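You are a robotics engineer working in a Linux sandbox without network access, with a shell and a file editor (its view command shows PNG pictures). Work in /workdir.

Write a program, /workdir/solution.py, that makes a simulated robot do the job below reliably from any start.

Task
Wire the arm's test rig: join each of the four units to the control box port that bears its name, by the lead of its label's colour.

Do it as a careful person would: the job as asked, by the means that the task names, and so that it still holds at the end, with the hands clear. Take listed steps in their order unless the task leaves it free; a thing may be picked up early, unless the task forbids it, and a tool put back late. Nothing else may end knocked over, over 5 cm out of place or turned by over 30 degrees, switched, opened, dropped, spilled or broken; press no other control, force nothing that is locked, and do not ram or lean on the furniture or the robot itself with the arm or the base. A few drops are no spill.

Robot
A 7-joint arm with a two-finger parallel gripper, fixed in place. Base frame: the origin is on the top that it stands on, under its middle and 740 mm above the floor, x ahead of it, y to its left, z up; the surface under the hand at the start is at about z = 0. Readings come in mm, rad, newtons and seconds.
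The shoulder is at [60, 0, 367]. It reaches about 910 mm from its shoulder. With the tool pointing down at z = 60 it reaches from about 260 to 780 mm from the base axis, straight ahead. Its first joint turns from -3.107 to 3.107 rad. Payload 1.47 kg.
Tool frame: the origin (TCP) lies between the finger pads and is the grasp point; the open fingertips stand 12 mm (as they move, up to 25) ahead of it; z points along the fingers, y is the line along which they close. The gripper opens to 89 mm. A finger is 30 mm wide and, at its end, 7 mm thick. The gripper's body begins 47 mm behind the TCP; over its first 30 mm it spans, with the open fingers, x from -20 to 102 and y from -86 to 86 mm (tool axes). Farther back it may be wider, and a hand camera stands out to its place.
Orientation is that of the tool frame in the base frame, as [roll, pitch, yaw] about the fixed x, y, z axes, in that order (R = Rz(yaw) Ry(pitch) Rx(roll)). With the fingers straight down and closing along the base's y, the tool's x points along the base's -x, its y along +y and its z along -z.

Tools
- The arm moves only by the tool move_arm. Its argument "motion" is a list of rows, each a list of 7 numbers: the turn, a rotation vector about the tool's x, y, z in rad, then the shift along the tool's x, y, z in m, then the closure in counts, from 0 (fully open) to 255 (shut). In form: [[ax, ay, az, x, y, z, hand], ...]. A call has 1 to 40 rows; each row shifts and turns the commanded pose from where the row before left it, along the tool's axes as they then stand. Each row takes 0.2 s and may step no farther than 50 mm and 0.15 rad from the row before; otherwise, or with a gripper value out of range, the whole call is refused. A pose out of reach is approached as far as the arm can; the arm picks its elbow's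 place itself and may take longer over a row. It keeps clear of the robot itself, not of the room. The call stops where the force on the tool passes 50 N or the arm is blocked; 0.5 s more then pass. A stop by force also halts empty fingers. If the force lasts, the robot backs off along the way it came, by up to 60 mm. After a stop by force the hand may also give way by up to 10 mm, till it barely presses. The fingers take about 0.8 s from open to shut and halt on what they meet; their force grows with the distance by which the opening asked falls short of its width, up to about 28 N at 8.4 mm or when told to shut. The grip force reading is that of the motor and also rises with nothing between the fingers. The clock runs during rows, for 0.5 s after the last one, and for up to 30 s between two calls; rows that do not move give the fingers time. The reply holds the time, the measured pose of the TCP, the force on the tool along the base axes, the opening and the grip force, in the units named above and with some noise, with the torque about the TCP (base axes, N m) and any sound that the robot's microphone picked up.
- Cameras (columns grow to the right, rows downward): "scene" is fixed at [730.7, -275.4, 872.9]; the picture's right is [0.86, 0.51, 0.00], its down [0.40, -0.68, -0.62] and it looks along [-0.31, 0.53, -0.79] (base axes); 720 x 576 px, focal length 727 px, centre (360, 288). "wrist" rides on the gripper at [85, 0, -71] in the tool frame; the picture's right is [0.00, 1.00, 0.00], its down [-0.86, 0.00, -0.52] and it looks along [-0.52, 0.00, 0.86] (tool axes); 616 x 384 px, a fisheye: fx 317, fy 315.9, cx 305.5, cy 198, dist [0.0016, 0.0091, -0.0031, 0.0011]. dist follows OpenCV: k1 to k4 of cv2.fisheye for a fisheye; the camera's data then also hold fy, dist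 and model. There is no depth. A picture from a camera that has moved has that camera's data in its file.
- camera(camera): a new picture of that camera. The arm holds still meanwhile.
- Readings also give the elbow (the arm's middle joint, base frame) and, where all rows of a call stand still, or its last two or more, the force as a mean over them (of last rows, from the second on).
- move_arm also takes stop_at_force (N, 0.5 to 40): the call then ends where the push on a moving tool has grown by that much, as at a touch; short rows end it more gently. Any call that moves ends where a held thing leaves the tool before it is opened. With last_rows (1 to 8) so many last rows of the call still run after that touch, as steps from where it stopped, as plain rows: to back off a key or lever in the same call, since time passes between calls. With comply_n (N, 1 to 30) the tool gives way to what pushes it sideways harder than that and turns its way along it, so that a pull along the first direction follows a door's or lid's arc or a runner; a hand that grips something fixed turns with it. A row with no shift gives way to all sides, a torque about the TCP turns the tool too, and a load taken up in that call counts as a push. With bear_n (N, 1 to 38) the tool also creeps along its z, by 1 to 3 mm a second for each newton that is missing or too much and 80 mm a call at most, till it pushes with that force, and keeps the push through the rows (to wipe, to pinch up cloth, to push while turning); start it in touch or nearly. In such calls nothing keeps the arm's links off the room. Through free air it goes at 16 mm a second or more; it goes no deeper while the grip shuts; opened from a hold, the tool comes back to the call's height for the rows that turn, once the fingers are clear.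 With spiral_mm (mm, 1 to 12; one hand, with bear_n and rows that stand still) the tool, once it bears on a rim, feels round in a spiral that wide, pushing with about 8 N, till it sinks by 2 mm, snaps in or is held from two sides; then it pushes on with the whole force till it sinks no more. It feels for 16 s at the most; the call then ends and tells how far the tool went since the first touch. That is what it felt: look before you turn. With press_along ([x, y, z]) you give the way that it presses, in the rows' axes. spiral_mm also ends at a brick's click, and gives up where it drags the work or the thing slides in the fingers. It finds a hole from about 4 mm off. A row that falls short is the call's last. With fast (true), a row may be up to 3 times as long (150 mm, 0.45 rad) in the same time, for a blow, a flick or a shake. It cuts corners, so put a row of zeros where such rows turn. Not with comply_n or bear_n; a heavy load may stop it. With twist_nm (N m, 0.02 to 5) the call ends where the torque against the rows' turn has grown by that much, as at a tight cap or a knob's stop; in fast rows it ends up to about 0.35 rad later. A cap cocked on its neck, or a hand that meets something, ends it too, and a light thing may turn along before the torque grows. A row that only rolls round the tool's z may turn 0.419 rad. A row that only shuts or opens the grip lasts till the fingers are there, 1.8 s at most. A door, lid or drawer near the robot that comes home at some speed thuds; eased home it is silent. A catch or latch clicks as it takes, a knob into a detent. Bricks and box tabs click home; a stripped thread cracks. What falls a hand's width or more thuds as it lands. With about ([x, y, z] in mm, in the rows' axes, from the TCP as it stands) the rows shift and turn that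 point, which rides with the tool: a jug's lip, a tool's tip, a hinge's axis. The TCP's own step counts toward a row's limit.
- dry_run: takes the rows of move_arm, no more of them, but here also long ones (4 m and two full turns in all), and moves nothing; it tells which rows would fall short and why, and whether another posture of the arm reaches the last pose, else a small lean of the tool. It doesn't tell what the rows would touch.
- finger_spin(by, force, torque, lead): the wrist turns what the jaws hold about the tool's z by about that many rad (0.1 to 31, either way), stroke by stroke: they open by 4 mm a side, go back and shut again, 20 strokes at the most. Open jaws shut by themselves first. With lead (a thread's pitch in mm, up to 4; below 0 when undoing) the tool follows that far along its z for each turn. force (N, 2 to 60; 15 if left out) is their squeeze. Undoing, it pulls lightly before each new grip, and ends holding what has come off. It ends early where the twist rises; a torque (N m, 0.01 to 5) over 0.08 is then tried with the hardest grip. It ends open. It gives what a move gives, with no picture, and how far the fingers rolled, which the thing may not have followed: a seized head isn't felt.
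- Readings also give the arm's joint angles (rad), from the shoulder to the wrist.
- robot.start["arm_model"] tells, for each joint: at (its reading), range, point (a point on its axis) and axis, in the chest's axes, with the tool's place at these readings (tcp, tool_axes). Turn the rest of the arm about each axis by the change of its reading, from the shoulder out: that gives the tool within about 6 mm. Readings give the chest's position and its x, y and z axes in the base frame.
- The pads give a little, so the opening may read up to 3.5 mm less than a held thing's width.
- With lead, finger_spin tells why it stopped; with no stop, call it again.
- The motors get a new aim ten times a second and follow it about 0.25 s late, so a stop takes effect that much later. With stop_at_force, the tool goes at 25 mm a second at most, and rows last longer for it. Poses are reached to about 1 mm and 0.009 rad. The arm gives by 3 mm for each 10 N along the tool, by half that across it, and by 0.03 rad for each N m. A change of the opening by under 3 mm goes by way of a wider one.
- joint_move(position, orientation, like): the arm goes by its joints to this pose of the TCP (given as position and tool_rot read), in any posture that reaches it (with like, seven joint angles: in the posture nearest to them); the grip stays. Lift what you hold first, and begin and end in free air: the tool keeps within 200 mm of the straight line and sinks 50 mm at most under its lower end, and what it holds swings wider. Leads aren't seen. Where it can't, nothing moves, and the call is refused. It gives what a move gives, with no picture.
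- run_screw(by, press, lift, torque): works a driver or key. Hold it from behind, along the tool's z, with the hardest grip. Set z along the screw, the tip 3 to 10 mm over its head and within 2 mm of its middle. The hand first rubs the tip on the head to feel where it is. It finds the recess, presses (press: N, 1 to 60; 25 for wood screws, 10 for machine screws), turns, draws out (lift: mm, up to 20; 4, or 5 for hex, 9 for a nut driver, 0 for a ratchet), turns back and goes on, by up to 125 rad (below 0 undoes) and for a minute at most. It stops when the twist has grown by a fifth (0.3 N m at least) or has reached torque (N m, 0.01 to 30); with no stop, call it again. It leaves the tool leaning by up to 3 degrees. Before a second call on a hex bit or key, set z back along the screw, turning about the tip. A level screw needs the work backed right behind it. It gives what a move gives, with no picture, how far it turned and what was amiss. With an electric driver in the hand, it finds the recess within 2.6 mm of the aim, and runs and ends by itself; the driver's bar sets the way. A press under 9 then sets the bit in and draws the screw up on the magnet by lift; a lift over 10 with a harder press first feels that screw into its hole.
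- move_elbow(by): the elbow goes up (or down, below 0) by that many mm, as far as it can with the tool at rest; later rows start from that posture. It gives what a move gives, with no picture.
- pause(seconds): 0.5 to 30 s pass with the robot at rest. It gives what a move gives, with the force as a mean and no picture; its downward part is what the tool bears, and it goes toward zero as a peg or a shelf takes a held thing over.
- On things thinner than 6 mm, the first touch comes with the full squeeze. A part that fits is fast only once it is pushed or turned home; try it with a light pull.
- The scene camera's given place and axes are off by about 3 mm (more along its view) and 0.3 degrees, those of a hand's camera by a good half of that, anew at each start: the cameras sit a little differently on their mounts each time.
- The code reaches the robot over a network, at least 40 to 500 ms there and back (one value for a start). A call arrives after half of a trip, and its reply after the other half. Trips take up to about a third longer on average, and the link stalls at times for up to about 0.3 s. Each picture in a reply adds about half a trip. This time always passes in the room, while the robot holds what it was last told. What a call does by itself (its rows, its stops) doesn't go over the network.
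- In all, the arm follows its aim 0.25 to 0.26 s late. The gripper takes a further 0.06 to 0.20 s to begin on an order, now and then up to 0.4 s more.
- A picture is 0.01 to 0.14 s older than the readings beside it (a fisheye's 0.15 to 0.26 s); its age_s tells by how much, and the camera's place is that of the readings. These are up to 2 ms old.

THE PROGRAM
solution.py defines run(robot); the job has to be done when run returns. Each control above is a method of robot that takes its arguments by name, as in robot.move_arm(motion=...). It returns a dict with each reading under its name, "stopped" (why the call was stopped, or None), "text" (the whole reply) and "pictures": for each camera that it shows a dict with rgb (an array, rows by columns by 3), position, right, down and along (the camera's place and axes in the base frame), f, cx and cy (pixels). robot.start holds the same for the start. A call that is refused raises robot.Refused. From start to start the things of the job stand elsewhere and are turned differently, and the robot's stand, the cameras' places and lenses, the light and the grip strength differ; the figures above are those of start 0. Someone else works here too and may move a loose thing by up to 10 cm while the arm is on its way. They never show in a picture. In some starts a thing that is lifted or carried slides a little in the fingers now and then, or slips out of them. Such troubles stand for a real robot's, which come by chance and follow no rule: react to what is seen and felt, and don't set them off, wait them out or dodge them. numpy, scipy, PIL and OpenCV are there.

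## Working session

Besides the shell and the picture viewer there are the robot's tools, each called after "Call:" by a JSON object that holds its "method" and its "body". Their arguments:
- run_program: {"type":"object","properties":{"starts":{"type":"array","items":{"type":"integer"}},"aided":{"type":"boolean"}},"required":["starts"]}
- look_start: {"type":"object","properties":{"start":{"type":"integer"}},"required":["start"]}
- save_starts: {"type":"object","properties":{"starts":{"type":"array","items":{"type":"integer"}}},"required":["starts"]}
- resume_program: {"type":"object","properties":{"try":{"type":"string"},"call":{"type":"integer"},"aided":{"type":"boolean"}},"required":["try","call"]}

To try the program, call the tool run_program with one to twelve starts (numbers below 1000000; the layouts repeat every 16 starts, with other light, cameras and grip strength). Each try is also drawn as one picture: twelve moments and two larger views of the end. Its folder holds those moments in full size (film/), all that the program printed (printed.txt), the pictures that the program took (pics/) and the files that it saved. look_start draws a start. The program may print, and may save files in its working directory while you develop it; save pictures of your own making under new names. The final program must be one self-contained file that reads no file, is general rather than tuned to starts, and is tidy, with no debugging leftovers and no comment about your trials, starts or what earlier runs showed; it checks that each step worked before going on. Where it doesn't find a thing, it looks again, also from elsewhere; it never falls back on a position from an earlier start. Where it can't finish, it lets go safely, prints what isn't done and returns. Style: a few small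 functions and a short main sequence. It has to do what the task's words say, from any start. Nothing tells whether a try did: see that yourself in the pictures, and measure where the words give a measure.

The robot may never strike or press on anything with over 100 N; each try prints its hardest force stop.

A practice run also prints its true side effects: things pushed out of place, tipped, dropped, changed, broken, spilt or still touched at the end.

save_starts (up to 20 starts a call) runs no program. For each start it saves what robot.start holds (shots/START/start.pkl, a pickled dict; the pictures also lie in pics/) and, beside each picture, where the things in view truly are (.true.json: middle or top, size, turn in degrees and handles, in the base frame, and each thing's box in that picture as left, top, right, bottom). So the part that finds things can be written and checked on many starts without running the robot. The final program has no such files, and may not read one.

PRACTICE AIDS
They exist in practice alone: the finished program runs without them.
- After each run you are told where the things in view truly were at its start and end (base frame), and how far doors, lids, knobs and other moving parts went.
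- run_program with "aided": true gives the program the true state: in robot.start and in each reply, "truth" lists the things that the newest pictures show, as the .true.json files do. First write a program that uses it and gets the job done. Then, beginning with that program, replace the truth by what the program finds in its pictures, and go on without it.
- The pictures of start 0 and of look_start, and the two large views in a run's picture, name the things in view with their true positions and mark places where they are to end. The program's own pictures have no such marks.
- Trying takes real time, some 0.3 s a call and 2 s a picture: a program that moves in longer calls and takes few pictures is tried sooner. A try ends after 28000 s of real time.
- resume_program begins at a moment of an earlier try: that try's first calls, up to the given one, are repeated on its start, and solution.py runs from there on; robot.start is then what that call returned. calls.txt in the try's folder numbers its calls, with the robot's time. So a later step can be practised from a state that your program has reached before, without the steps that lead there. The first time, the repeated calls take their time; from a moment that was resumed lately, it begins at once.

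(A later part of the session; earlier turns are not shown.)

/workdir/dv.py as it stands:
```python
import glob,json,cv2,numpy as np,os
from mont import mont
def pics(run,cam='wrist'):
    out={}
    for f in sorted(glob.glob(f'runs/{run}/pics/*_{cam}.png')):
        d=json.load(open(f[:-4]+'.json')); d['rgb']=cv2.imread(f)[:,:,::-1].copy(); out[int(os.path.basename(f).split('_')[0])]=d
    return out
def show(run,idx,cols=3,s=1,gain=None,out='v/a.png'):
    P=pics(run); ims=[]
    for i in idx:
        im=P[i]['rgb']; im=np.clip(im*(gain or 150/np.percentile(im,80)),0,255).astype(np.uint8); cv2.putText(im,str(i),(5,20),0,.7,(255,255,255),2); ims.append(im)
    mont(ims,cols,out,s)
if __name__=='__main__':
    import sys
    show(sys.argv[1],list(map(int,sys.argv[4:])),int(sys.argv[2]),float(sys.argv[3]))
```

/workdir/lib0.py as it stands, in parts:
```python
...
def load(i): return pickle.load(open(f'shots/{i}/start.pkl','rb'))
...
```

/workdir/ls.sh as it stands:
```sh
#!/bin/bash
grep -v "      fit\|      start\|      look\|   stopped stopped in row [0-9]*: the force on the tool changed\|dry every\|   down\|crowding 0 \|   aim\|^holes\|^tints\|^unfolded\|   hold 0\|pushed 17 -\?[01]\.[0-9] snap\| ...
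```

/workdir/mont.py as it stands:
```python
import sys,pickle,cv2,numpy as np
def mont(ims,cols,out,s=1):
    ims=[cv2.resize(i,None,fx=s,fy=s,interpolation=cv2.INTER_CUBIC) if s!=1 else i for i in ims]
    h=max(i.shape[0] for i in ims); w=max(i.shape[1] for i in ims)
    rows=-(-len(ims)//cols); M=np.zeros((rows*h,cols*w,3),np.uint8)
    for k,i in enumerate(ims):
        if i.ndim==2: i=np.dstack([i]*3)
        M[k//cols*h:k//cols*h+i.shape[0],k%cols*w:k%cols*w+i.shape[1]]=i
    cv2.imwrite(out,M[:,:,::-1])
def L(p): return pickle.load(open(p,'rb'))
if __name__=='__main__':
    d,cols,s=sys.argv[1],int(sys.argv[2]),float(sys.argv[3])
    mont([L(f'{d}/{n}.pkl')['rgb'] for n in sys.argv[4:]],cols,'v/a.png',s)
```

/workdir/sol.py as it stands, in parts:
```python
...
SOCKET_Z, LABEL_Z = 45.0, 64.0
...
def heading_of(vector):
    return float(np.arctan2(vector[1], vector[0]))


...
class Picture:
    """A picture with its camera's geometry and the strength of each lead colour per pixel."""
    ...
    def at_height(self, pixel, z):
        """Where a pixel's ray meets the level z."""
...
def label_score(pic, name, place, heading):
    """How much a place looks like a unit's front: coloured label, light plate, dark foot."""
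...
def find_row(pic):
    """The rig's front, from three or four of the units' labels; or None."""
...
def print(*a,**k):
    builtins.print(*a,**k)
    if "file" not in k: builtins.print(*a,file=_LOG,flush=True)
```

```bash
cd /workdir; for s in 112009 1607; do echo == $s; ./ls.sh 029_start$s 210; done; grep -n -B8 -A8 "passed\|50 N\|too" runs/029_start112009/log.txt | cut -c1-220 | head -60
```

```text
== 112009
step 57.0 red [ 276.92 -438.43] -1 22 0 0.74
   probe 14.0 0.1
step 108.8 red [ 281.55 -348.38] 1 255 0 0.69
   pushed 17 2.1 snap [-2.1   0.81 -0.18] [-0.6, 1.4, -0.5] 15.8 148.2 roll -0.001 0.0
step 158.7 green [ 246.52 -481.89] 4 -22 0 0.65
   pushed 17 13.4 None [-13.41  -0.96   0.24] [-1.8, 0.5, -0.6] 16.1 195.8 roll -0.0 0.0
step 214.7 green [ 259.83 -570.57] 0 -255 0 0.62
   pushed 17 5.6 None [-5.62  0.19  0.04] [0.4, 3.1, -0.4] 16.0 253.7 roll -0.039 -0.05
   pushed 27 1.2 snap [-1.22  0.5  -0.16] [-1.0, 1.7, -0.6] 16.0 256.6 roll -0.057 -0.05
step 267.6 blue [ 238.27 -293.23] -30 66 0 0.7
step 336.0 blue [ 293.09 -223.66] 22 165 0 0.68
   hold 3
      held 0.52 [-3.23 -0.81] -0.3 [-17.73  -0.    20.96] z
step 384.2 yellow [ 189.78 -619.44] 0 -165 0 0.68
   crowding 56 [30, 39, 56]
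   plans 28 1007
   tow yellow [  94.03 -628.71    4.5 ] 11 [  55.79 -660.92    4.5 ] 19
   shut 3.1 27.7 [-0.3, 0.0, 0.5]
step 420.8 yellow [ 148.22 -631.05] 15 -165 1 0.76
step 474.2 yellow [ 183.42 -542.86] 36 -66 0 0.67
   crowding 195 [85, 135, 195]
   plans 28 471
   tow yellow [ 145.49 -571.79    4.5 ] 37 [ 106.14 -602.64    4.5 ] 38
   shut 3.0 27.4 [0.7, -0.5, 0.5]
step 511.1 yellow [ 128.41 -553.32] 73 -66 1 0.78
All four leads are plugged in.
END 582.8
== 1607
step 42.2 red [409.74 213.19] 61 22 0 0.76
step 104.3 red [335.2  275.63] 52 255 0 0.73
step 168.1 green [509.68 288.18] 91 -22 0 0.69
step 224.0 green [599.22 293.74] 79 -255 0 0.65
step 281.6 blue [171.38 234.44] 153 66 0 0.63
   shut 24.7 0.0 [0.2, 0.6, 1.4]
   plans 28 659
   tow blue [318.95 112.27   4.5 ] 61 [434.7   16.87   4.5 ] 141
   shut 3.2 28.3 [0.3, -1.2, -0.2]
step 370.1 blue [282.85 178.72] -176 165 0 0.75
   crowding 16 [1, 4, 16]
   plans 28 1368
   tow blue [439.8  103.33   4.5 ] 96 [471.77   8.57   4.5 ] 135
   shut 3.0 28.3 [-0.2, 0.0, 0.7]
step 418.8 blue [362.41 169.53] 112 66 1 0.78
   crowding 36 [21, 27, 36]
   plans 27 1133
   tow blue [382.92 125.83   4.5 ] 119 [420.45  92.8    4.5 ] 130
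   shut 3.0 27.8 [0.8, -0.1, 0.3]
step 459.7 blue [391.41 127.63] 128 66 2 0.74
step 518.1 yellow [612.67 196.75] 58 -66 0 0.74
   crowding 92 [45, 67, 92]
   plans 28 1240
   tow yellow [556.17 118.88   4.5 ] 48 [583.27  48.95   4.5 ] 83
   shut 2.9 27.6 [0.5, 0.0, 0.2]
step 564.8 yellow [597.89 145.59] 84 -66 1 0.8
      held 0.83 [1.61 3.23] 2.7 [-12.28   0.    19.99] x
step 624.8 yellow [688.29 157.  ] 27 -165 0 0.75
Setback: no loose plug was found.
Setback: no loose plug was found.
Setback: no loose plug was found.
step 809.1 blue [317.13 -51.75] -125 165 4 0.81
All four leads are plugged in.
END 900.0
20-   dry every row is in reach
21-   hold 0
22-      look [ 1.07  0.91 -0.98] 63.8 [-1.251, 0.284, 0.054, 2.264, 0.496, 0.538, 1.527] [104.5, -124.8, 630.6]
23-      fit red [ 276.3  -437.68] -3.4 [(0.84, 4), (0.74, 0)]
24-      look [ 0.75  0.72 -1.03] 68.3 [-1.312, 0.487, 0.141, 2.255, 0.588, 0.34, 1.459] [113.9, -175.0, 602.4]
25-      fit red [ 275.76 -437.69] -2.9 [(0.83, 4), (0.77, 0)]
26-   crowding 0 [0, 0, 0]
27-   probe 14.0 0.1
28:   stopped stopped in row 6: the force on the tool changed by as much as was asked; the commanded pose now lies on the ro [ 264.45 -437.38   27.37] [-0.1, -0.6, 0.2]
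29-   down [ 0.14 -0.26 -0.32] [-0.1, -0.6, 0.2]
30-   shut 15.9 28.1 [-0.9, 0.6, 1.1]
31-      look [ 0.85  0.68 -1.11] 84.6 [-1.339, 0.639, 0.183, 2.204, 0.646, 0.236, 1.37] [118.1, -206.8, 571.3]
32-      held 0.76 [-3.3  -0.83] -0.7 [-11.41  -0.    19.97] x
33-      look [ 0.73  0.58 -1.  ] 91.7 [-1.253, 0.529, 0.136, 2.232, 0.618, 0.326, 1.426] [127.4, -181.8, 594.2]
34-      held 0.73 [-2.48 -0.83] -0.4 [-11.41   0.    19.97] z
35-   aim [-18.17  -0.22   0.84]
36:   stopped stopped in row 15: the force on the tool changed by as much as was asked; the commanded pose now lies on the r [ 309.03 -427.72   65.3 ] [-2.1, 0.1, -0.6]
37-   pushed 17 0.9 snap [-0.87  0.71  0.34] [-2.1, 0.1, -0.6] 15.9 98.7 roll 0.002 0.0
38-      look [ 0.94  0.63 -0.95] 102.2 [-1.21, 0.379, 0.061, 2.272, 0.576, 0.436, 1.471] [117.6, -146.1, 618.8]
39-      seat red 1.0 0.83
40-      look [ 1.15  0.77 -1.12] 108.8 [-1.447, 0.052, -0.25, 2.206, 0.34, 0.948, 1.239] [57.6, -66.8, 657.5]
41-      fit red [ 281.55 -348.38] 1.4 [(0.69, 4), (0.69, 0)]
42-step 108.8 red [ 281.55 -348.38] 1 255 0 0.69
43-   dry every row is in reach
44-   hold 0
45-      look [ 0.95  0.62 -1.07] 114.5 [-1.101, 0.086, 0.019, 2.552, 0.592, 0.442, 1.506] [96.1, -67.1, 653.5]
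46-      fit red [ 280.42 -348.18] -2.3 [(0.84, 4), (0.74, 0)]
47-      look [ 1.06  0.84 -0.8 ] 118.9 [-1.19, 0.34, 0.162, 2.508, 0.902, 0.236, 1.264] [123.2, -133.7, 625.9]
48-      fit red [ 280.19 -347.94] -2.0 [(0.84, 4), (0.78, 0)]
49-   crowding 0 [0, 0, 0]
50-   probe 12.5 0.0
51:   stopped stopped in row 7: the force on the tool changed by as much as was asked; the commanded pose now lies on the ro [ 269.46 -348.46   27.6 ] [0.4, 0.8, 0.5]
52-   down [ 0.72 -0.92 -0.09] [0.4, 0.8, 0.5]
53-   shut 15.8 28.3 [-0.3, -0.1, 0.3]
54-      look [ 0.99  0.7  -1.07] 131.1 [-1.281, 0.534, 0.278, 2.426, 1.079, 0.108, 1.054] [131.7, -177.7, 592.3]
55-      held 0.77 [-3.32  0.83] 0.7 [-10.52  -0.    20.2 ] x
56-      look [ 0.94  0.6  -0.98] 143.4 [-1.005, 0.26, 0.394, 2.697, 1.906, 0.066, 0.609] [141.9, -94.8, 637.3]
57-      held 0.68 [-4.15  0.83] 0.4 [-10.52  -0.    20.2 ] z
58-   aim [-18.1   -0.11   0.72]
59:   stopped stopped in row 14: the force on the tool changed by as much as was asked; the commanded pose now lies on the r [ 309.24 -194.5    65.02] [-0.6, 1.4, -0.5]
60-   pushed 17 2.1 snap [-2.1   0.81 -0.18] [-0.6, 1.4, -0.5] 15.8 148.2 roll -0.001 0.0
61-      look [ 0.96  0.53 -1.11] 151.7 [-1.103, -0.08, 0.476, 2.908, 1.23, 0.209, 1.323] [91.9, -10.6, 661.0]
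62-      seat red 0.5 0.79
63-      look [ 1.2   0.47 -0.83] 158.7 [-1.656, 0.051, -0.033, 2.208, 0.323, 0.942, 1.257] [53.5, -65.2, 659.1]
64-      fit green [ 260.3  -571.57] 1.7 [(0.62, 4), (0.62, 0)]
65-      fit green [ 246.52 -481.89] 4.3 [(0.65, 0), (0.65, 4)]
66-step 158.7 green [ 246.52 -481.89] 4 -22 0 0.65
67-   dry every row is in reach
68-   hold 0
69-      look [ 0.82  0.59 -0.78] 165.3 [-1.47, 0.384, 0.173, 2.114, 0.372, 0.625, 1.457] [83.1, -156.8, 616.1]
70-      fit green [ 245.53 -480.65] 8.0 [(0.82, 4), (0.72, 0)]
71-      look [ 0.99  0.73 -0.87] 170.0 [-1.491, 0.574, 0.201, 2.087, 0.354, 0.485, 1.363] [87.3, -202.9, 586.1]
72-      fit green [ 245.21 -480.82] 8.6 [(0.82, 4), (0.76, 0)]
73-   crowding 0 [0, 0, 0]
74-   probe 13.5 0.1
75:   stopped stopped in row 6: the force on the tool changed by as much as was asked; the commanded pose now lies on the ro [ 233.79 -482.07   27.53] [0.0, 0.9, 0.5]
76-   down [-0.08  0.46 -0.16] [0.0, 0.9, 0.5]
77-   shut 16.1 27.3 [-0.4, 1.0, 0.8]
78-      look [ 0.92  0.49 -1.  ] 182.4 [-1.496, 0.714, 0.209, 2.042, 0.377, 0.401, 1.297] [88.0, -229.0, 558.0]
79-      held 0.76 [-3.3  -0.82] -0.7 [-11.57   0.    20.13] x
```

```bash
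cd /workdir && for s in 240011 160010 1616 1633 1650 1667 1685 96008 320012 480013; do echo == $s; ./ls.sh 029_start$s 150 | grep -v "^step.* 0 0\.[6-9]"; done
```

```text
== 240011
   crowding 37 [25, 30, 37]
   plans 28 693
   tow blue [277.61   8.46   4.5 ] 103 [364.81 -81.1    4.5 ] 129
   shut 3.6 24.8 [-0.1, -0.3, 0.2]
step 321.4 blue [328.3  -19.91] 119 66 1 0.76
   hold 1
All four leads are plugged in.
END 569.8
== 160010
      held 0.57 [-0.82 -0.82] -0.4 [-11.24   0.    19.49] z
   crowding 9 [1, 4, 9]
   shut 25.0 0.0 [0.0, -0.7, 1.2]
   plans 0 0
Setback: no way was found to draw the red plug into the open.
step 153.9 red [512.15 191.34] 1 22 1 0.72
   hold 4
   crowding 2 [0, 0, 2]
   pushed 17 2.4 snap [-2.43  0.22 -0.04] [-0.1, -1.2, -2.0] 16.1 204.2 roll -0.004 -0.0
   crowding 333 [16, 109, 333]
   plans 28 442
   tow blue [247.96 165.41   4.5 ] 123 [351.77  57.14   4.5 ] 128
   shut 3.2 27.2 [0.6, -1.0, -0.1]
step 473.7 blue [311.01 155.78] 153 165 1 0.72
      held 0.58 [-0.82 -1.63] -0.8 [-11.03   0.    19.66] z
   pushed 17 11.0 None [-10.97   0.17  -0.17] [-2.9, 0.9, 1.8] 16.1 589.5 roll 0.003 0.0
All four leads are plugged in.
END 705.9
== 1616
   crowding 34 [0, 6, 34]
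   plans 25 1122
   tow blue [363.2  117.79   4.5 ] 127 [433.58  46.75   4.5 ] 130
   shut 3.2 20.5 [-0.7, 1.0, 0.2]
step 422.6 blue [386.03 163.84] 27 66 1 0.78
   hold 4
      held 0.79 [0.   2.62] 2.4 [-10.96   0.    20.28] z
   crowding 82 [38, 56, 82]
   plans 28 989
   tow yellow [651.9  144.51   4.5 ] 89 [694.68 118.63   4.5 ] 127
   shut 3.2 21.3 [-0.6, -0.5, 0.6]
step 540.1 yellow [663.5  154.03] 126 -66 1 0.78
All four leads are plugged in.
END 686.1
== 1633
   crowding 29 [16, 22, 29]
   plans 28 949
   tow blue [317.46 110.53   4.5 ] 124 [357.72  80.89   4.5 ] 133
   shut 3.8 28.0 [1.0, -0.9, 0.3]
step 295.1 blue [319.3  131.53] 126 66 1 0.81
   pushed 17 11.1 None [-11.12   0.23   0.39] [-2.5, 0.2, 0.9] 16.1 496.4 roll 0.003 0.0
All four leads are plugged in.
END 532.9
== 1650
   crowding 248 [83, 142, 248]
   plans 28 741
   tow blue [257.96 150.28   4.5 ] 113 [337.39  89.53   4.5 ] 135
   shut 3.5 27.9 [0.0, 0.0, 0.1]
step 372.2 blue [296.28 137.93] 131 66 1 0.77
   crowding 77 [36, 53, 77]
   plans 28 623
   tow yellow [692.49 163.39   4.5 ] 117 [743.53 108.44   4.5 ] 129
   shut 3.6 28.0 [0.0, 0.2, 0.2]
step 541.1 yellow [697.85 157.5 ] 134 -66 1 0.76
   hold None
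   plans 28 819
   tow yellow [651.61 160.36   4.5 ] 43 [546.07  53.78   4.5 ] 49
   shut 2.9 27.7 [0.2, -0.4, -0.4]
Setback: the yellow cable could not be drawn.
step 645.6 yellow [629.27 175.5 ] 37 -165 1 0.76
   crowding 130 [77, 100, 130]
   plans 16 565
   tow yellow [591.48 147.14   4.5 ] 40 [594.52  97.24   4.5 ] 72
   shut 3.4 27.6 [0.2, -0.1, -0.5]
      seat yellow 3.0 0.81
step 713.1 yellow [628.22 119.88] 17 -165 2 0.72
   hold 7
      held 0.85 [0.82 1.64] 5.0 [-17.87   0.    21.1 ] z
      seat yellow 3.0 0.8
All four leads are plugged in.
END 803.9
== 1667
      held 0.74 [ 1.62 -2.43] -2.0 [-10.32  -0.    19.84] x
   crowding 324 [324, 324, 324]
   plans 28 522
   tow blue [279.78 143.45   4.5 ] 140 [402.46  57.13   4.5 ] 138
   shut 3.0 27.5 [0.1, 0.6, 0.2]
Setback: the blue cable could not be drawn.
step 392.3 blue [307.26 169.52] 143 165 1 0.72
   crowding 13 [7, 8, 13]
   plans 16 545
   tow blue [368.39 118.09   4.5 ] 130 [399.94  79.3    4.5 ] 135
   shut 3.2 27.8 [-0.3, -0.2, 0.5]
step 434.6 blue [329.48 141.18] 167 165 2 0.74
   crowding 27 [3, 10, 27]
   plans 28 1291
   tow yellow [595.24 135.96   4.5 ] 51 [649.18  51.75   4.5 ] 96
   shut 2.9 28.3 [0.1, 0.5, 0.0]
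step 549.5 yellow [642.12 148.6 ] 99 -66 1 0.76
All four leads are plugged in.
END 694.3
== 1685
      held 0.72 [ 3.25 -2.44] -2.0 [-12.01   0.    19.04] x
   crowding 23 [7, 13, 23]
   plans 28 818
   tow blue [272.9  152.31   4.5 ] 109 [304.65  84.36   4.5 ] 111
   shut 3.5 27.6 [-0.6, 0.1, -0.3]
step 357.8 blue [286.93 152.15] 102 66 1 0.73
      held 0.76 [1.63 4.08] 3.3 [-11.14  -0.    19.49] x
All four leads are plugged in.
END 634.5
== 96008
step 239.1 blue [258.12 188.99] 97 66 0 0.58
   crowding 87 [38, 60, 87]
   plans 28 611
   tow blue [260.94 157.51   4.5 ] 93 [292.67 118.87   4.5 ] 122
   shut 6.5 27.1 [-0.5, -0.8, -0.3]
step 295.4 blue [285.25 149.15] 101 66 1 0.71
      held 0.71 [0.   4.82] 4.0 [-11.58  -0.    19.64] x
   crowding 7 [2, 4, 7]
   crowding 415 [154, 353, 415]
   plans 28 811
   tow yellow [645.37 153.64   4.5 ] 47 [507.64  45.68   4.5 ] 44
   shut 3.4 27.9 [-1.0, 0.1, 0.0]
Setback: the yellow cable could not be drawn.
step 495.5 yellow [571.07 151.13] 14 -165 1 0.74
   hold 7
All four leads are plugged in.
END 577.0
== 320012
   crowding 8 [0, 2, 8]
   crowding 24 [12, 18, 24]
   plans 28 1054
   tow yellow [631.35 144.59   4.5 ] 94 [693.51 102.63   4.5 ] 131
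   shut 3.7 28.3 [-0.2, -0.9, 0.2]
step 472.0 yellow [646.71 151.98] 134 -66 1 0.78
      held 0.85 [1.61 3.21] 2.7 [-11.25  -0.    19.83] x
All four leads are plugged in.
END 607.9
== 480013
   crowding 1 [1, 1, 1]
   hold None
   plans 28 835
   tow green [482.79 238.49   4.5 ] 140 [551.24 165.58   4.5 ] 136
   shut 3.4 26.1 [-0.5, -0.2, 0.1]
step 240.3 green [505.45 206.07] 141 -22 1 0.7
   crowding 207 [125, 170, 207]
   plans 28 975
   tow yellow [686.36 179.9    4.5 ] 78 [723.96 115.     4.5 ] 106
   shut 3.4 25.8 [-0.1, -0.6, 0.1]
step 470.6 yellow [693.1  187.92] 113 -66 1 0.76
All four leads are plugged in.
END 606.8
```

```bash
cd /workdir && grep -n "stopped" runs/029_start112009/log.txt | cut -c1-220; sed -n '/step 267.6/,/step 384.2/p' runs/029_start112009/log.txt | cut -c1-200; awk '$2>266 && $2<340' runs/029_start112009/calls.txt | tr '\n' ';'
```

```text
28:   stopped stopped in row 6: the force on the tool changed by as much as was asked; the commanded pose now lies on the ro [ 264.45 -437.38   27.37] [-0.1, -0.6, 0.2]
36:   stopped stopped in row 15: the force on the tool changed by as much as was asked; the commanded pose now lies on the r [ 309.03 -427.72   65.3 ] [-2.1, 0.1, -0.6]
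51:   stopped stopped in row 7: the force on the tool changed by as much as was asked; the commanded pose now lies on the ro [ 269.46 -348.46   27.6 ] [0.4, 0.8, 0.5]
59:   stopped stopped in row 14: the force on the tool changed by as much as was asked; the commanded pose now lies on the r [ 309.24 -194.5    65.02] [-0.6, 1.4, -0.5]
75:   stopped stopped in row 6: the force on the tool changed by as much as was asked; the commanded pose now lies on the ro [ 233.79 -482.07   27.53] [0.0, 0.9, 0.5]
83:   stopped stopped in row 10: the force on the tool changed by as much as was asked; the commanded pose now lies on the r [ 296.35 -473.45   65.37] [-1.8, 0.5, -0.6]
88:   stopped stopped in row 16: the force on the tool changed by as much as was asked; the commanded pose now lies on the r [ 308.74 -471.7    66.23] [0.0, 0.7, -0.8]
103:   stopped stopped in row 7: the force on the tool changed by as much as was asked; the commanded pose now lies on the ro [ 247.24 -569.53   27.3 ] [-0.1, 1.0, 0.7]
111:   stopped stopped in row 12: the force on the tool changed by as much as was asked; the commanded pose now lies on the r [ 303.98 -704.44   64.92] [0.4, 3.1, -0.4]
113:   stopped stopped in row 12: the force on the tool changed by as much as was asked; the commanded pose now lies on the r [ 308.38 -704.14   64.72] [-1.0, 1.7, -0.6]
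129:   stopped stopped in row 6: the force on the tool changed by as much as was asked; the commanded pose now lies on the ro [ 226.83 -286.86   27.59] [-0.2, 0.2, 0.1]
137:   stopped stopped in row 16: the force on the tool changed by as much as was asked; the commanded pose now lies on the r [ 309.3  -383.57   64.89] [-0.7, 1.7, -0.7]
164:   stopped stopped in row 6: the force on the tool changed by as much as was asked; the commanded pose now lies on the ro [ 274.31 -227.89   28.26] [0.0, 0.1, 1.5]
172:   stopped stopped in row 14: the force on the tool changed by as much as was asked; the commanded pose now lies on the r [ 302.4  -284.17   66.23] [-1.5, 0.2, -0.7]
205:   stopped stopped in row 7: the force on the tool changed by as much as was asked; the commanded pose now lies on the ro [  87.64 -630.57   25.73] [0.0, 0.3, 1.3]
220:   stopped stopped in row 6: the force on the tool changed by as much as was asked; the commanded pose now lies on the ro [ 136.59 -633.73   27.24] [0.0, 0.3, 0.8]
228:   stopped stopped in row 17: the force on the tool changed by as much as was asked; the commanded pose now lies on the r [ 308.75 -614.76   64.96] [-1.2, 0.0, 0.2]
260:   stopped stopped in row 7: the force on the tool changed by as much as was asked; the commanded pose now lies on the ro [ 140.11 -575.98   25.5 ] [-0.4, 0.4, 0.0]
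274:   stopped stopped in row 7: the force on the tool changed by as much as was asked; the commanded pose now lies on the ro [ 124.84 -564.56   27.03] [0.2, 0.0, 0.0]
282:   stopped stopped in row 15: the force on the tool changed by as much as was asked; the commanded pose now lies on the r [ 308.57 -515.67   65.35] [-0.4, 0.6, 0.0]
step 267.6 blue [ 238.27 -293.23] -30 66 0 0.7
   dry every row is in reach
   hold 0
      look [ 0.92  0.58 -0.99] 274.0 [-1.1, -0.155, 0.106, 2.88, 0.707, 0.22, 1.998] [68.8, -3.5, 664.2]
      fit blue [ 236.14 -293.03] -33.7 [(0.83, 4), (0.73, 0)]
      look [ 0.83  0.54 -0.81] 278.4 [-0.958, 0.237, 0.072, 2.649, 1.874, 0.063, 0.969] [132.3, -94.7, 636.7]
      fit blue [ 235.87 -292.75] -34.3 [(0.75, 0), (0.81, 4)]
   crowding 0 [0, 0, 0]
   probe 13.2 0.1
   stopped stopped in row 6: the force on the tool changed by as much as was asked; the commanded pose now lies on the ro [ 226.83 -286.86   27.59] [-0.2, 0.2, 0.1]
   down [ 0.44 -0.56 -0.1 ] [-0.2, 0.2, 0.1]
   shut 15.9 27.9 [0.6, -0.5, 0.7]
      look [ 1.24  0.37 -1.12] 290.9 [-0.846, 0.45, -0.089, 2.525, 2.251, 0.164, 0.581] [170.7, -135.8, 609.3]
      held 0.79 [-1.64 -0.82] -0.7 [-11.78  -0.    20.49] x
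      look [ 1.1   0.73 -1.11] 301.6 [-1.08, 0.45, 0.038, 2.356, 0.859, 0.293, 1.274] [144.5, -154.3, 606.7]
      held 0.69 [-2.47 -0.82] -0.4 [-11.78   0.    20.49] z
   aim [-17.92  -0.24   0.49]
   stopped stopped in row 16: the force on the tool changed by as much as was asked; the commanded pose now lies on the r [ 309.3  -383.57   64.89] [-0.7, 1.7, -0.7]
   pushed 17 0.3 snap [-0.32  0.89 -0.61] [-0.7, 1.7, -0.7] 15.9 306.7 roll 0.003 0.0
      look [ 0.92  0.83 -0.9 ] 310.6 [-1.018, 0.288, -0.07, 2.409, 0.735, 0.405, 1.386] [128.3, -116.9, 632.8]
      seat blue 1.5 0.85
      look [ 0.77  0.6  -0.78] 316.6 [-1.299, 0.969, -0.129, 1.201, 0.613, 0.988, 1.426] [123.7, -262.3, 489.2]
      seat green 1.5 0.73
      seat yellow 0.5 -0.26
      look [ 0.85  0.81 -0.97] 321.1 [-1.183, 0.483, -0.096, 2.047, 0.77, 0.628, 1.239] [124.0, -171.4, 601.5]
      seat yellow -3.0 -0.23
      seat green 0.5 0.79
      look [ 1.09  0.65 -1.16] 325.1 [-1.133, 0.283, -0.059, 2.361, 0.878, 0.51, 1.176] [111.9, -122.7, 633.0]
      seat red 1.5 0.77
      seat blue 1.0 0.81
      look [ 0.99  0.63 -1.06] 329.7 [-0.967, -0.087, 0.077, 2.852, 1.218, 0.335, 1.096] [76.5, -17.6, 663.9]
      seat blue 0.0 -0.27
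      seat red 1.5 0.75
      look [ 1.05  0.89 -0.95] 336.0 [-1.471, 0.051, -0.22, 2.21, 0.333, 0.944, 1.246] [53.8, -65.8, 656.7]
      fit blue [ 293.09 -223.66] 22.3 [(0.68, 4), (0.69, 1)]
step 336.0 blue [ 293.09 -223.66] 22 165 0 0.68
   dry every row is in reach
   hold 3
      look [ 0.99  0.6  -1.04] 343.6 [-1.061, -0.117, 0.002, 2.793, 0.998, 0.648, 0.824] [69.0, -15.6, 664.0]
      fit blue [ 291.67 -223.48] 16.6 [(0.82, 2), (0.75, 0)]
      look [ 0.91  1.31 -0.84] 348.0 [-1.021, 0.199, 0.017, 2.723, 1.464, 0.522, 0.44] [118.5, -96.9, 644.2]
      fit blue [ 291.37 -222.96] 15.7 [(0.82, 4), (0.8, 1)]
   crowding 0 [0, 0, 0]
   probe 13.3 0.0
   stopped stopped in row 6: the force on the tool changed by as much as was asked; the commanded pose now lies on the ro [ 274.31 -227.89   28.26] [0.0, 0.1, 1.5]
   down [ 0.15 -0.09 -0.47] [0.0, 0.1, 1.5]
   shut 16.0 28.2 [0.4, 0.0, 0.4]
      look [ 0.85  0.63 -0.83] 360.6 [-1.066, 0.419, 0.065, 2.628, 1.714, 0.492, 0.175] [144.6, -146.9, 617.3]
      held 0.7 [-3.23  0.  ] 0.0 [-17.73  -0.    20.96] x
      look [ 1.    0.73 -0.87] 369.0 [-1.054, 0.321, 0.024, 2.588, 1.696, 0.456, 0.464] [130.6, -125.1, 627.2]
      held 0.52 [-3.23 -0.81] -0.3 [-17.73  -0.    20.96] z
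   aim [-17.83   0.24   0.48]
   stopped stopped in row 14: the force on the tool changed by as much as was asked; the commanded pose now lies on the r [ 302.4  -284.17   66.23] [-1.5, 0.2, -0.7]
   pushed 17 1.5 snap [-1.53  1.27  0.28] [-1.5, 0.2, -0.7] 16.0 373.9 roll 0.0 0.0
      look [ 0.9   0.69 -0.95] 377.4 [-1.047, 0.099, -0.005, 2.695, 1.461, 0.464, 0.712] [100.3, -70.7, 652.9]
      seat blue 0.5 0.81
      look [ 0.76  0.64 -1.21] 384.2 [-1.656, 0.045, -0.033, 2.215, 0.325, 0.932, 1.255] [53.9, -65.6, 654.4]
      fit yellow [ 198.65 -543.87] -2.3 [(0.68, 4), (0.61, 0)]
      fit yellow [ 189.78 -619.44] -0.3 [(0.68, 4), (0.62, 0)]
step 384.2 yellow [ 189.78 -619.44] 0 -165 0 0.68
175 266.5 s joint_move;176 267.6 s pause;177 267.7 s camera;178 270.0 s dry_run;179 272.9 s move_arm;180 274.0 s pause;181 274.1 s camera;182 277.3 s move_arm;183 278.4 s pause;184 278.5 s camera;185 282.4 s move_arm;186 283.4 s move_arm;187 284.6 s move_arm;188 285.6 s move_arm;189 286.6 s move_arm;190 288.6 s move_arm;191 289.8 s move_arm;192 290.9 s pause;193 290.9 s camera;194 300.5 s move_arm;195 301.6 s pause;196 301.7 s camera;197 302.9 s move_arm;198 306.7 s move_arm;199 308.1 s move_arm;200 309.5 s move_arm;201 310.6 s pause;202 310.7 s camera;203 312.6 s move_arm;204 315.5 s move_arm;205 316.6 s pause;206 316.7 s camera;207 319.9 s move_arm;208 321.1 s pause;209 321.1 s camera;210 324.0 s move_arm;211 325.1 s pause;212 325.2 s camera;213 328.6 s move_arm;214 329.7 s pause;215 329.8 s camera;216 333.9 s move_arm;217 334.9 s joint_move;218 336.0 s pause;219 336.1 s camera;220 339.2 s dry_run;
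```

```bash
cd /workdir && head -19 runs/029_start112009/log.txt | cut -c1-260; head -32 runs/029_start112009/calls.txt | tr '\n' ';'; cat runs/029_start112009/printed.txt; grep -h "^unfolded" runs/0*start9/*.txt runs/0*start700025/*.txt runs/029*/log.txt | cut -c1-200
```

```text
      look [ 0.69  0.62 -0.98] 3.4 [-0.841, -0.304, 0.0, 2.356, 0.223, 1.084, 1.536] [36.8, 27.6, 662.9]
      look [ 0.98  0.79 -0.64] 10.0 [-0.567, -0.333, -0.061, 2.388, -0.25, 1.047, -1.7] [20.6, 22.7, 661.2]
      look [ 1.06  0.78 -1.16] 16.9 [-0.208, -0.435, 0.066, 2.477, 0.243, 1.018, 1.614] [-12.3, 18.1, 656.1]
      look [ 0.76  0.58 -1.31] 20.7 [-0.183, -0.433, 0.0, 2.48, 0.234, 1.019, 1.326] [-12.8, 15.9, 652.9]
      look [ 0.89  0.51 -1.  ] 24.8 [-1.281, -0.192, -0.188, 2.248, 0.19, 1.082, 1.527] [49.6, 1.6, 665.5]
unfolded [-1.677, 0.208, -0.003, 2.005, 0.314, 0.983, 1.269] 26.5 None
      look [ 0.86  0.64 -1.43] 29.2 [-1.592, 0.213, 0.054, 2.03, 0.461, 0.942, 1.314] [61.5, -112.6, 642.7]
      look [ 0.93  0.75 -0.79] 33.7 [-1.216, -0.056, 0.284, 2.8, 1.255, 0.38, 1.025] [89.8, -26.2, 660.5]
      look [ 0.87  0.5  -1.32] 37.4 [-1.257, 0.08, 0.213, 2.587, 0.677, 0.553, 1.042] [94.9, -68.8, 654.6]
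      look [ 1.13  0.62 -0.99] 41.2 [-1.456, 0.401, 0.194, 2.197, 0.817, 0.562, 1.147] [88.6, -160.4, 616.8]
      look [ 1.11  0.4  -0.94] 45.1 [-1.204, 0.717, -0.073, 1.646, 0.548, 0.602, 1.906] [138.2, -217.8, 553.1]
      look [ 0.94  0.63 -1.35] 48.7 [-1.405, 0.939, 0.051, 1.25, 0.501, 0.93, 1.463] [107.1, -259.6, 498.0]
holes [[-254.3, -253.0], [-163.8, -162.1, -161.9], [-63.6, -62.6, -61.6], [-19.3, -18.7, -17.4], [24.5, 24.8, 24.8], [68.5, 68.7, 68.9], [165.9, 166.9, 168.1], [253.7, 257.5]] 22
fit [ 1.46  0.53  1.93 -1.19  1.23  2.16] rms 0.14 [ 335.3 -450.5    0. ] -0.1 [[0.1, -255.2], [-0.0, -165.1], [-0.0, -66.1], [0.0, -22.0], [-0.1, 22.0], [-0.1, 66.0], [0.0, 165.0], [0.1, 255.2]] [130, 17, 18, 125, 121, 35, 33, 118]
tints [0.7  0.92 0.08 0.06 0.07 0.08 0.65 0.77] [0 1 6 7] [3 2 1 0] likeness [[0.0, 0.97, 0.07, 0.0], [0.96, 0.0, 0.0, 0.35], [0.38, 0.0, 0.0, 0.97], [0.0, 0.1, 0.97, 0.0]]
      look [ 0.78  0.96 -1.02] 57.0 [-1.559, 0.051, -0.133, 2.208, 0.326, 0.942, 1.253] [53.3, -65.4, 656.5]
      fit red [ 280.98 -348.47] 1.4 [(0.71, 4), (0.7, 1)]
      fit red [ 276.92 -438.43] -0.6 [(0.74, 4), (0.71, 0)]
step 57.0 red [ 276.92 -438.43] -1 22 0 0.74
1 2.3 s joint_move;2 3.4 s pause;3 3.5 s camera;4 3.9 s camera;5 8.9 s joint_move;6 10.0 s pause;7 10.1 s camera;8 10.8 s camera;9 15.8 s joint_move;10 16.9 s pause;11 17.1 s camera;12 17.4 s camera;13 19.6 s joint_move;14 20.7 s pause;15 20.8 s camera;16 21.1 s camera;17 23.7 s joint_move;18 24.8 s pause;19 24.9 s camera;20 26.5 s joint_move;21 28.1 s move_arm;22 29.2 s pause;23 29.4 s camera;24 32.6 s move_arm;25 33.7 s pause;26 33.8 s camera;27 36.3 s move_arm;28 37.4 s pause;29 37.5 s camera;30 40.1 s move_arm;31 41.2 s pause;32 41.3 s camera;All four leads are plugged in.
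unfolded [-1.698, 0.079, 0.002, 2.173, 0.316, 0.949, 1.246] 1.7 None
unfolded [-1.7, 0.08, 0.002, 2.169, 0.316, 0.951, 1.244] 1.8 None
unfolded [-1.698, 0.08, 0.002, 2.169, 0.312, 0.955, 1.248] 2.0 None
unfolded [-1.705, 0.183, 0.023, 2.042, 0.311, 0.967, 1.274] 2.3 None
unfolded [-1.677, 0.208, -0.003, 2.005, 0.314, 0.983, 1.269] 26.5 None
unfolded [0.194, -0.014, -0.164, 2.292, 0.335, 0.887, 1.391] 4.0 None
unfolded [0.262, -0.133, -0.272, 2.416, 0.293, 0.88, 1.37] 5.8 None
unfolded [0.194, -0.15, -0.18, 2.438, 0.309, 0.871, 1.379] 4.0 None
unfolded [0.361, -0.202, -0.298, 2.489, 0.276, 0.845, 1.461] 5.8 None
unfolded [0.206, -0.18, -0.175, 2.47, 0.305, 0.86, 1.408] 6.1 None
unfolded [0.218, -0.187, -0.18, 2.478, 0.3, 0.857, 1.424] 3.1 None
unfolded [0.201, -0.171, -0.155, 2.461, 0.309, 0.864, 1.421] 5.4 None
unfolded [-0.119, 0.019, -0.093, 2.239, 0.316, 0.963, 1.169] 5.6 None
unfolded [0.147, -0.171, -0.122, 2.463, 0.318, 0.864, 1.393] 5.4 None
unfolded [0.199, -0.166, -0.171, 2.454, 0.305, 0.871, 1.405] 3.8 None
unfolded [0.002, -0.021, 0.017, 2.3, 0.337, 0.883, 1.379] 6.0 None
```

View /workdir/runs/029_start112009/film.png

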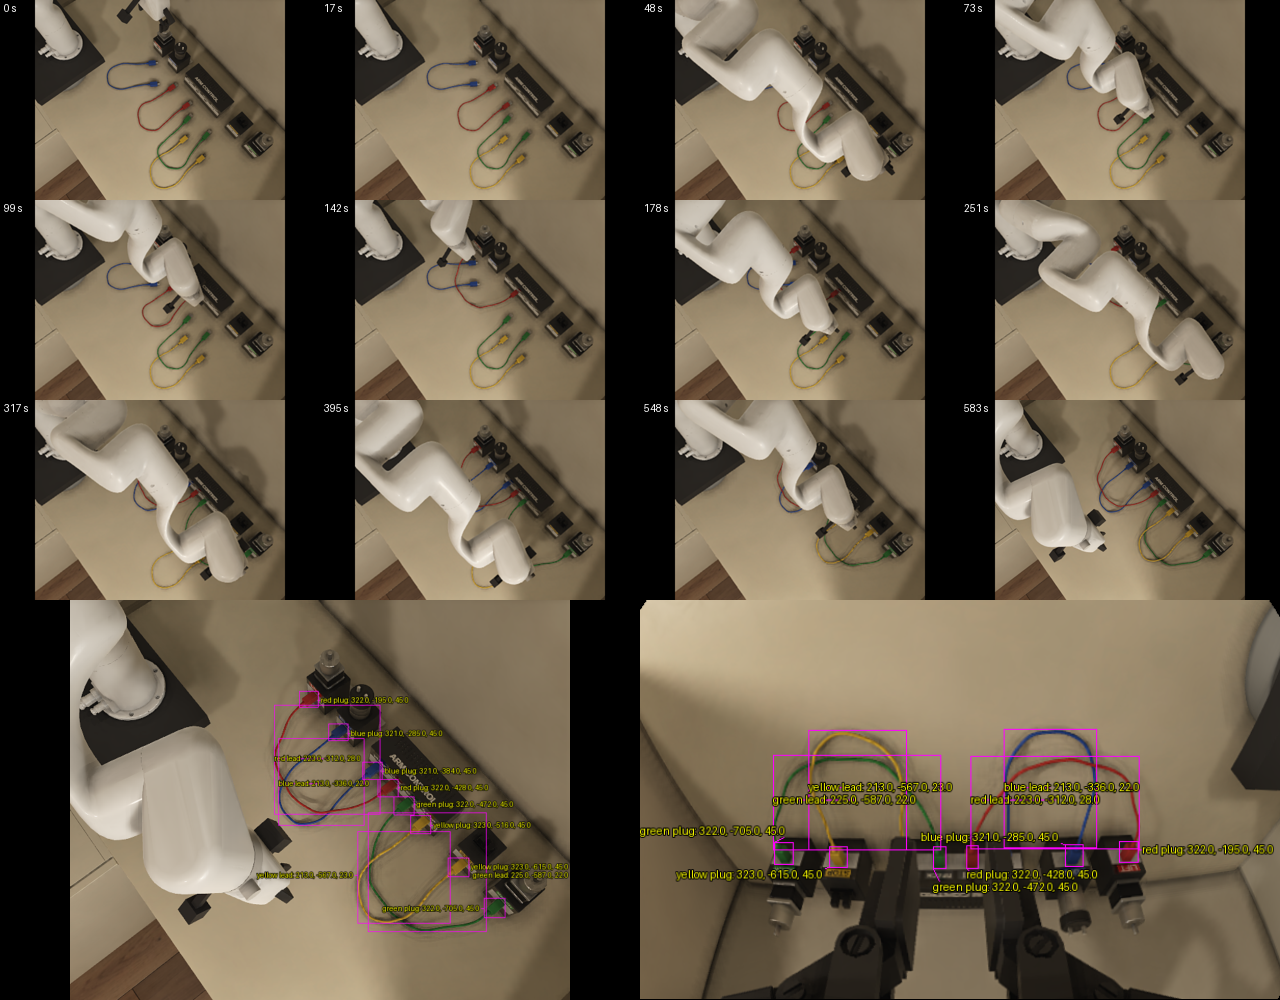

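```bash
cd /workdir && python3 - <<'E'
from dv import pics
from mont import mont
import numpy as np,cv2
ims=[]
P=pics('029_start112009'); S=pics('029_start112009','scene')
print(list(P)[:8],list(S))
for i in sorted(P)[:6]:
    im=P[i]['rgb']; im=np.clip(im*(150/np.percentile(im,80)),0,255).astype(np.uint8); cv2.putText(im,str(i),(5,20),0,.7,(255,255,255),2); ims.append(im); print(i,np.round(P[i]['position']),np.round(P[i]['along'],2))
mont(ims,3,'v/a.png',0.8)
print(S[0]['position'],S[0]['along'])
cv2.imwrite('v/b.png',cv2.resize(S[0]['rgb'][:,:,::-1],None,fx=1.6,fy=1.6,interpolation=cv2.INTER_CUBIC))
E
```

```text
[0, 3, 8, 13, 17, 21, 26, 30] [0, 4, 9, 14, 18]
0 [ 216. -224.  380.] [ 0.52 -0.   -0.86]
3 [ 268. -316.  382.] [ 0.54  0.41 -0.74]
8 [ 381. -166.  382.] [-0.25 -0.63 -0.73]
13 [ 392. -104.  384.] [ 0.25  0.62 -0.74]
17 [ 411. -122.  382.] [ 0.12  0.66 -0.74]
21 [  42. -412.  381.] [ 0.68  0.04 -0.73]
[15.6, -610.9, 994.9] [0.1909, 0.2385, -0.9522]
```

View /workdir/v/a.png

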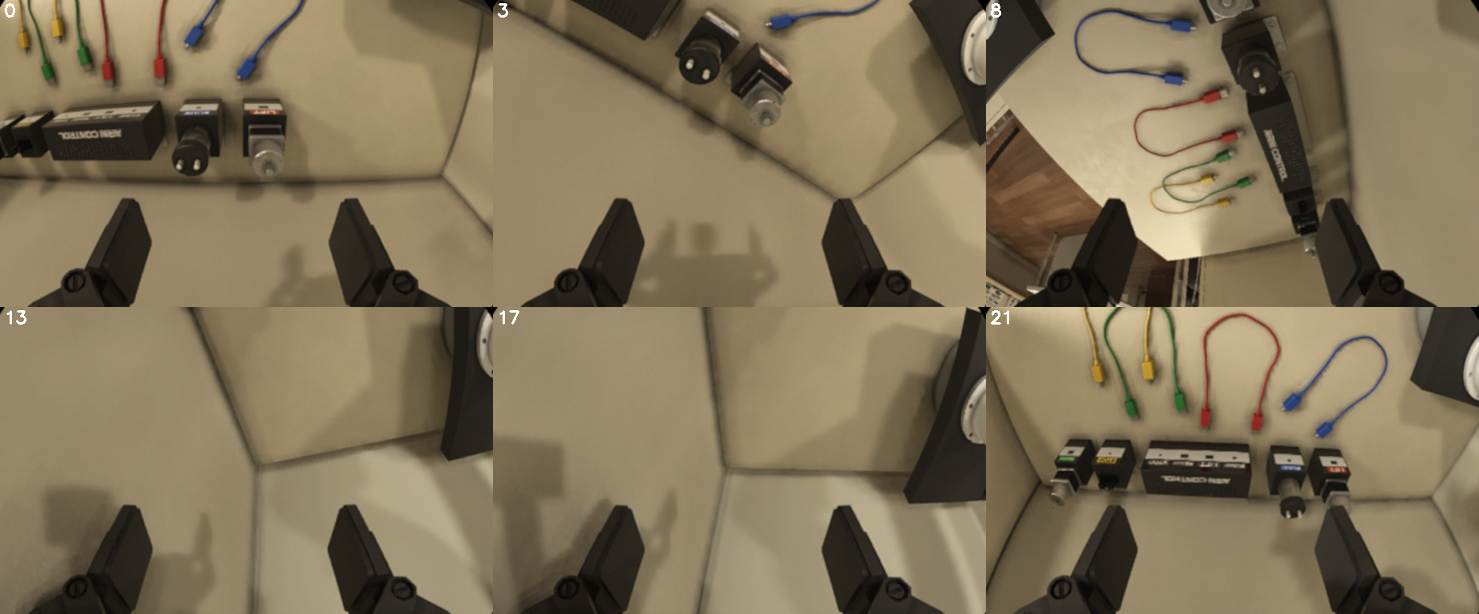

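View /workdir/v/b.png

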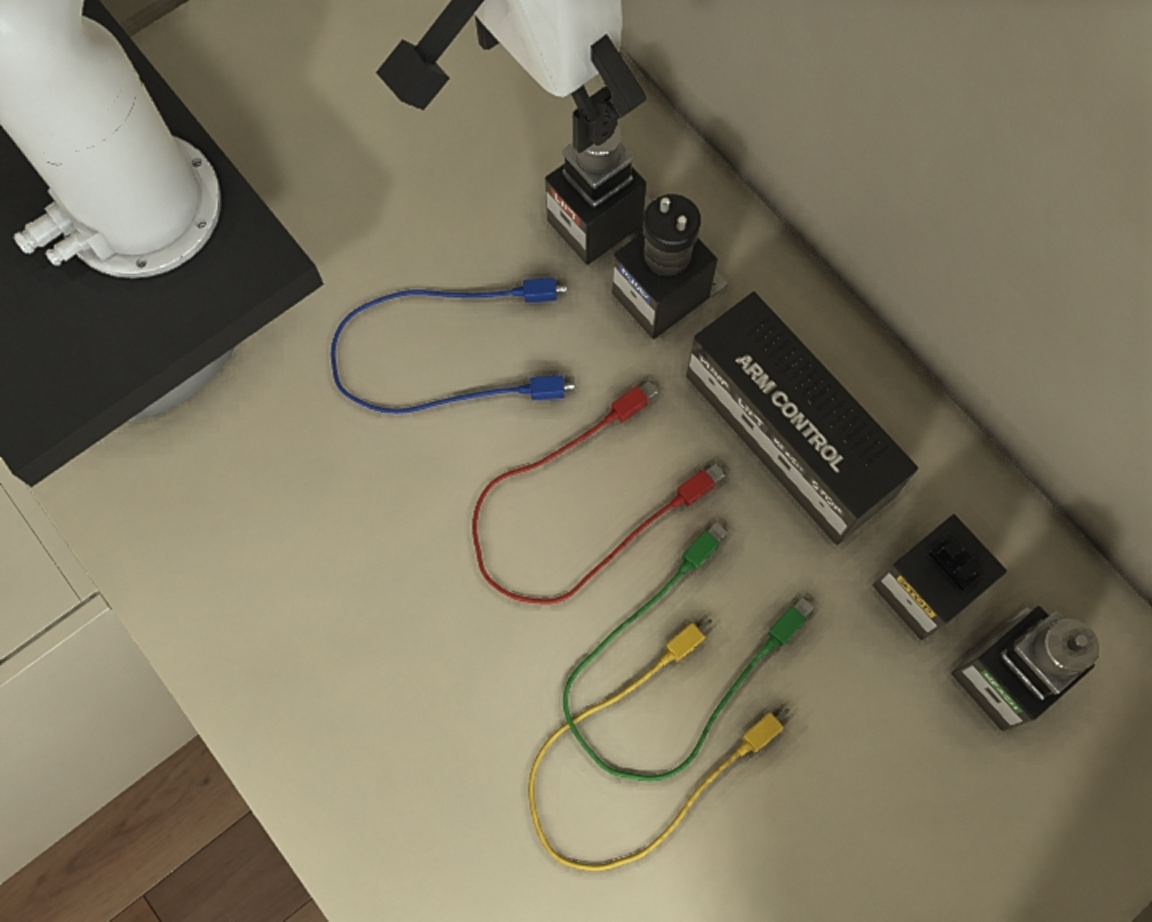

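```bash
cd /workdir && ls shots | tr '\n' ' '; cat > t10.py <<'E'
import sys,glob,pickle,json,numpy as np,os
sys.argv=sys.argv[:1]+sys.argv[1:]
from sol import *
from dv import pics
def scenes():
    for d in sorted(glob.glob('shots/*'),key=lambda d:(int(d[6:])%16,int(d[6:]))):
        yield int(d[6:]),pickle.load(open(d+'/start.pkl','rb'))['pictures']
    seen=set(int(d[6:]) for d in glob.glob('shots/*'))
    for d in sorted(glob.glob('runs/02[4-9]_*')+glob.glob('runs/03*_*')+glob.glob('runs/018_*')):
        s=int(d.split('start')[1])
        if s in seen or not os.path.exists(d+'/pics/000_scene.png'): continue
        seen.add(s); yield s,{'scene':pics(d[5:],'scene')[0],'wrist':pics(d[5:])[0]}
def label_scores(pic):
    out=[]
    for name, strength in pic.colour.items():
        mask = cv2.morphologyEx(np.uint8(strength > 0.3), cv2.MORPH_CLOSE, np.ones((5, 5), np.uint8))
        _, _, stats, centres = cv2.connectedComponentsWithStats(mask)
        places = [(pic.at_height(c, LABEL_Z),s[4]) for c, s in zip(centres[1:], stats[1:]) if 8 < s[4] < 3000]
        tries = [(round(float(label_score(pic, name, p, heading_of(p - pic.pose.position) + turn)),2), int(a))
                 for p,a in places if np.linalg.norm(p) < 1200 for turn in np.arange(-1.2, 1.3, 0.15)]
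        out.append(max(tries,default=None))
    return out
if __name__=='__main__':
  for s,P in sorted(scenes(),key=lambda x:(x[0]%16,x[0])):
    pic=Picture(P['scene']); r=find_row(pic)
    sc=label_scores(pic)
    if r is None or sorted(x[0] for x in sc)[1]<0.45 or s%16==9: print(s%16,s,np.round(pic.pose.position),round(pic.focal[0]),None if r is None else np.round(r.position[:2]),sc)
E
python3 t10.py
```

```text
0 1 10 11 12 13 14 15 16 17 18 19 2 20 21 22 23 24 25 26 27 28 29 3 30 3000 3001 3002 3003 3004 3005 3006 3007 3008 3009 3010 3011 3012 3013 3014 3015 3016 3017 3018 3019 31 38 4 41 46 5 52 6 7 700020 700021 700022 700023 700024 700025 700026 700027 700028 700029 700030 700031 700032 700033 700034 700035 700036 700037 700038 700039 8 9 0 3008 [ 882. -119.  822.] 651 [496. 337.] [(0.12, 18), (0.36, 50), (0.58, 215), (0.59, 190)]
2 3010 [889. -90. 859.] 641 None [(-0.0, 977), (0.29, 14), (0.56, 183), (0.48, 157)]
9 9 [-431. -892.  362.] 721 [ 331. -457.] [(0.58, 230), (0.57, 234), (0.62, 571), (0.61, 479)]
9 25 [-197. -855.  761.] 739 [ 336. -451.] [(0.5, 139), (0.56, 191), (0.62, 329), (0.62, 341)]
9 41 [-190. -902.  788.] 776 [ 339. -496.] [(0.13, 36), (0.57, 154), (0.6, 330), (0.6, 328)]
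9 777 [-371. -968.  476.] 774 [ 343. -446.] [(0.57, 201), (0.57, 223), (0.61, 473), (0.61, 510)]
9 3001 [-521. -283.  629.] 589 [ 346. -454.] [(0.62, 184), (0.62, 180), (0.62, 204), (0.63, 173)]
9 3017 [-362. -966.  365.] 734 [ 338. -448.] [(0.58, 206), (0.58, 222), (0.61, 534), (0.61, 562)]
9 112009 [  16. -611.  995.] 788 None [(-0.0, 1524), (0.23, 9), (0.46, 172), (-0.0, 1636)]
9 700025 [-207. -918.  689.] 730 [ 334. -495.] [(0.17, 53), (0.57, 177), (0.62, 364), (0.62, 382)]
```

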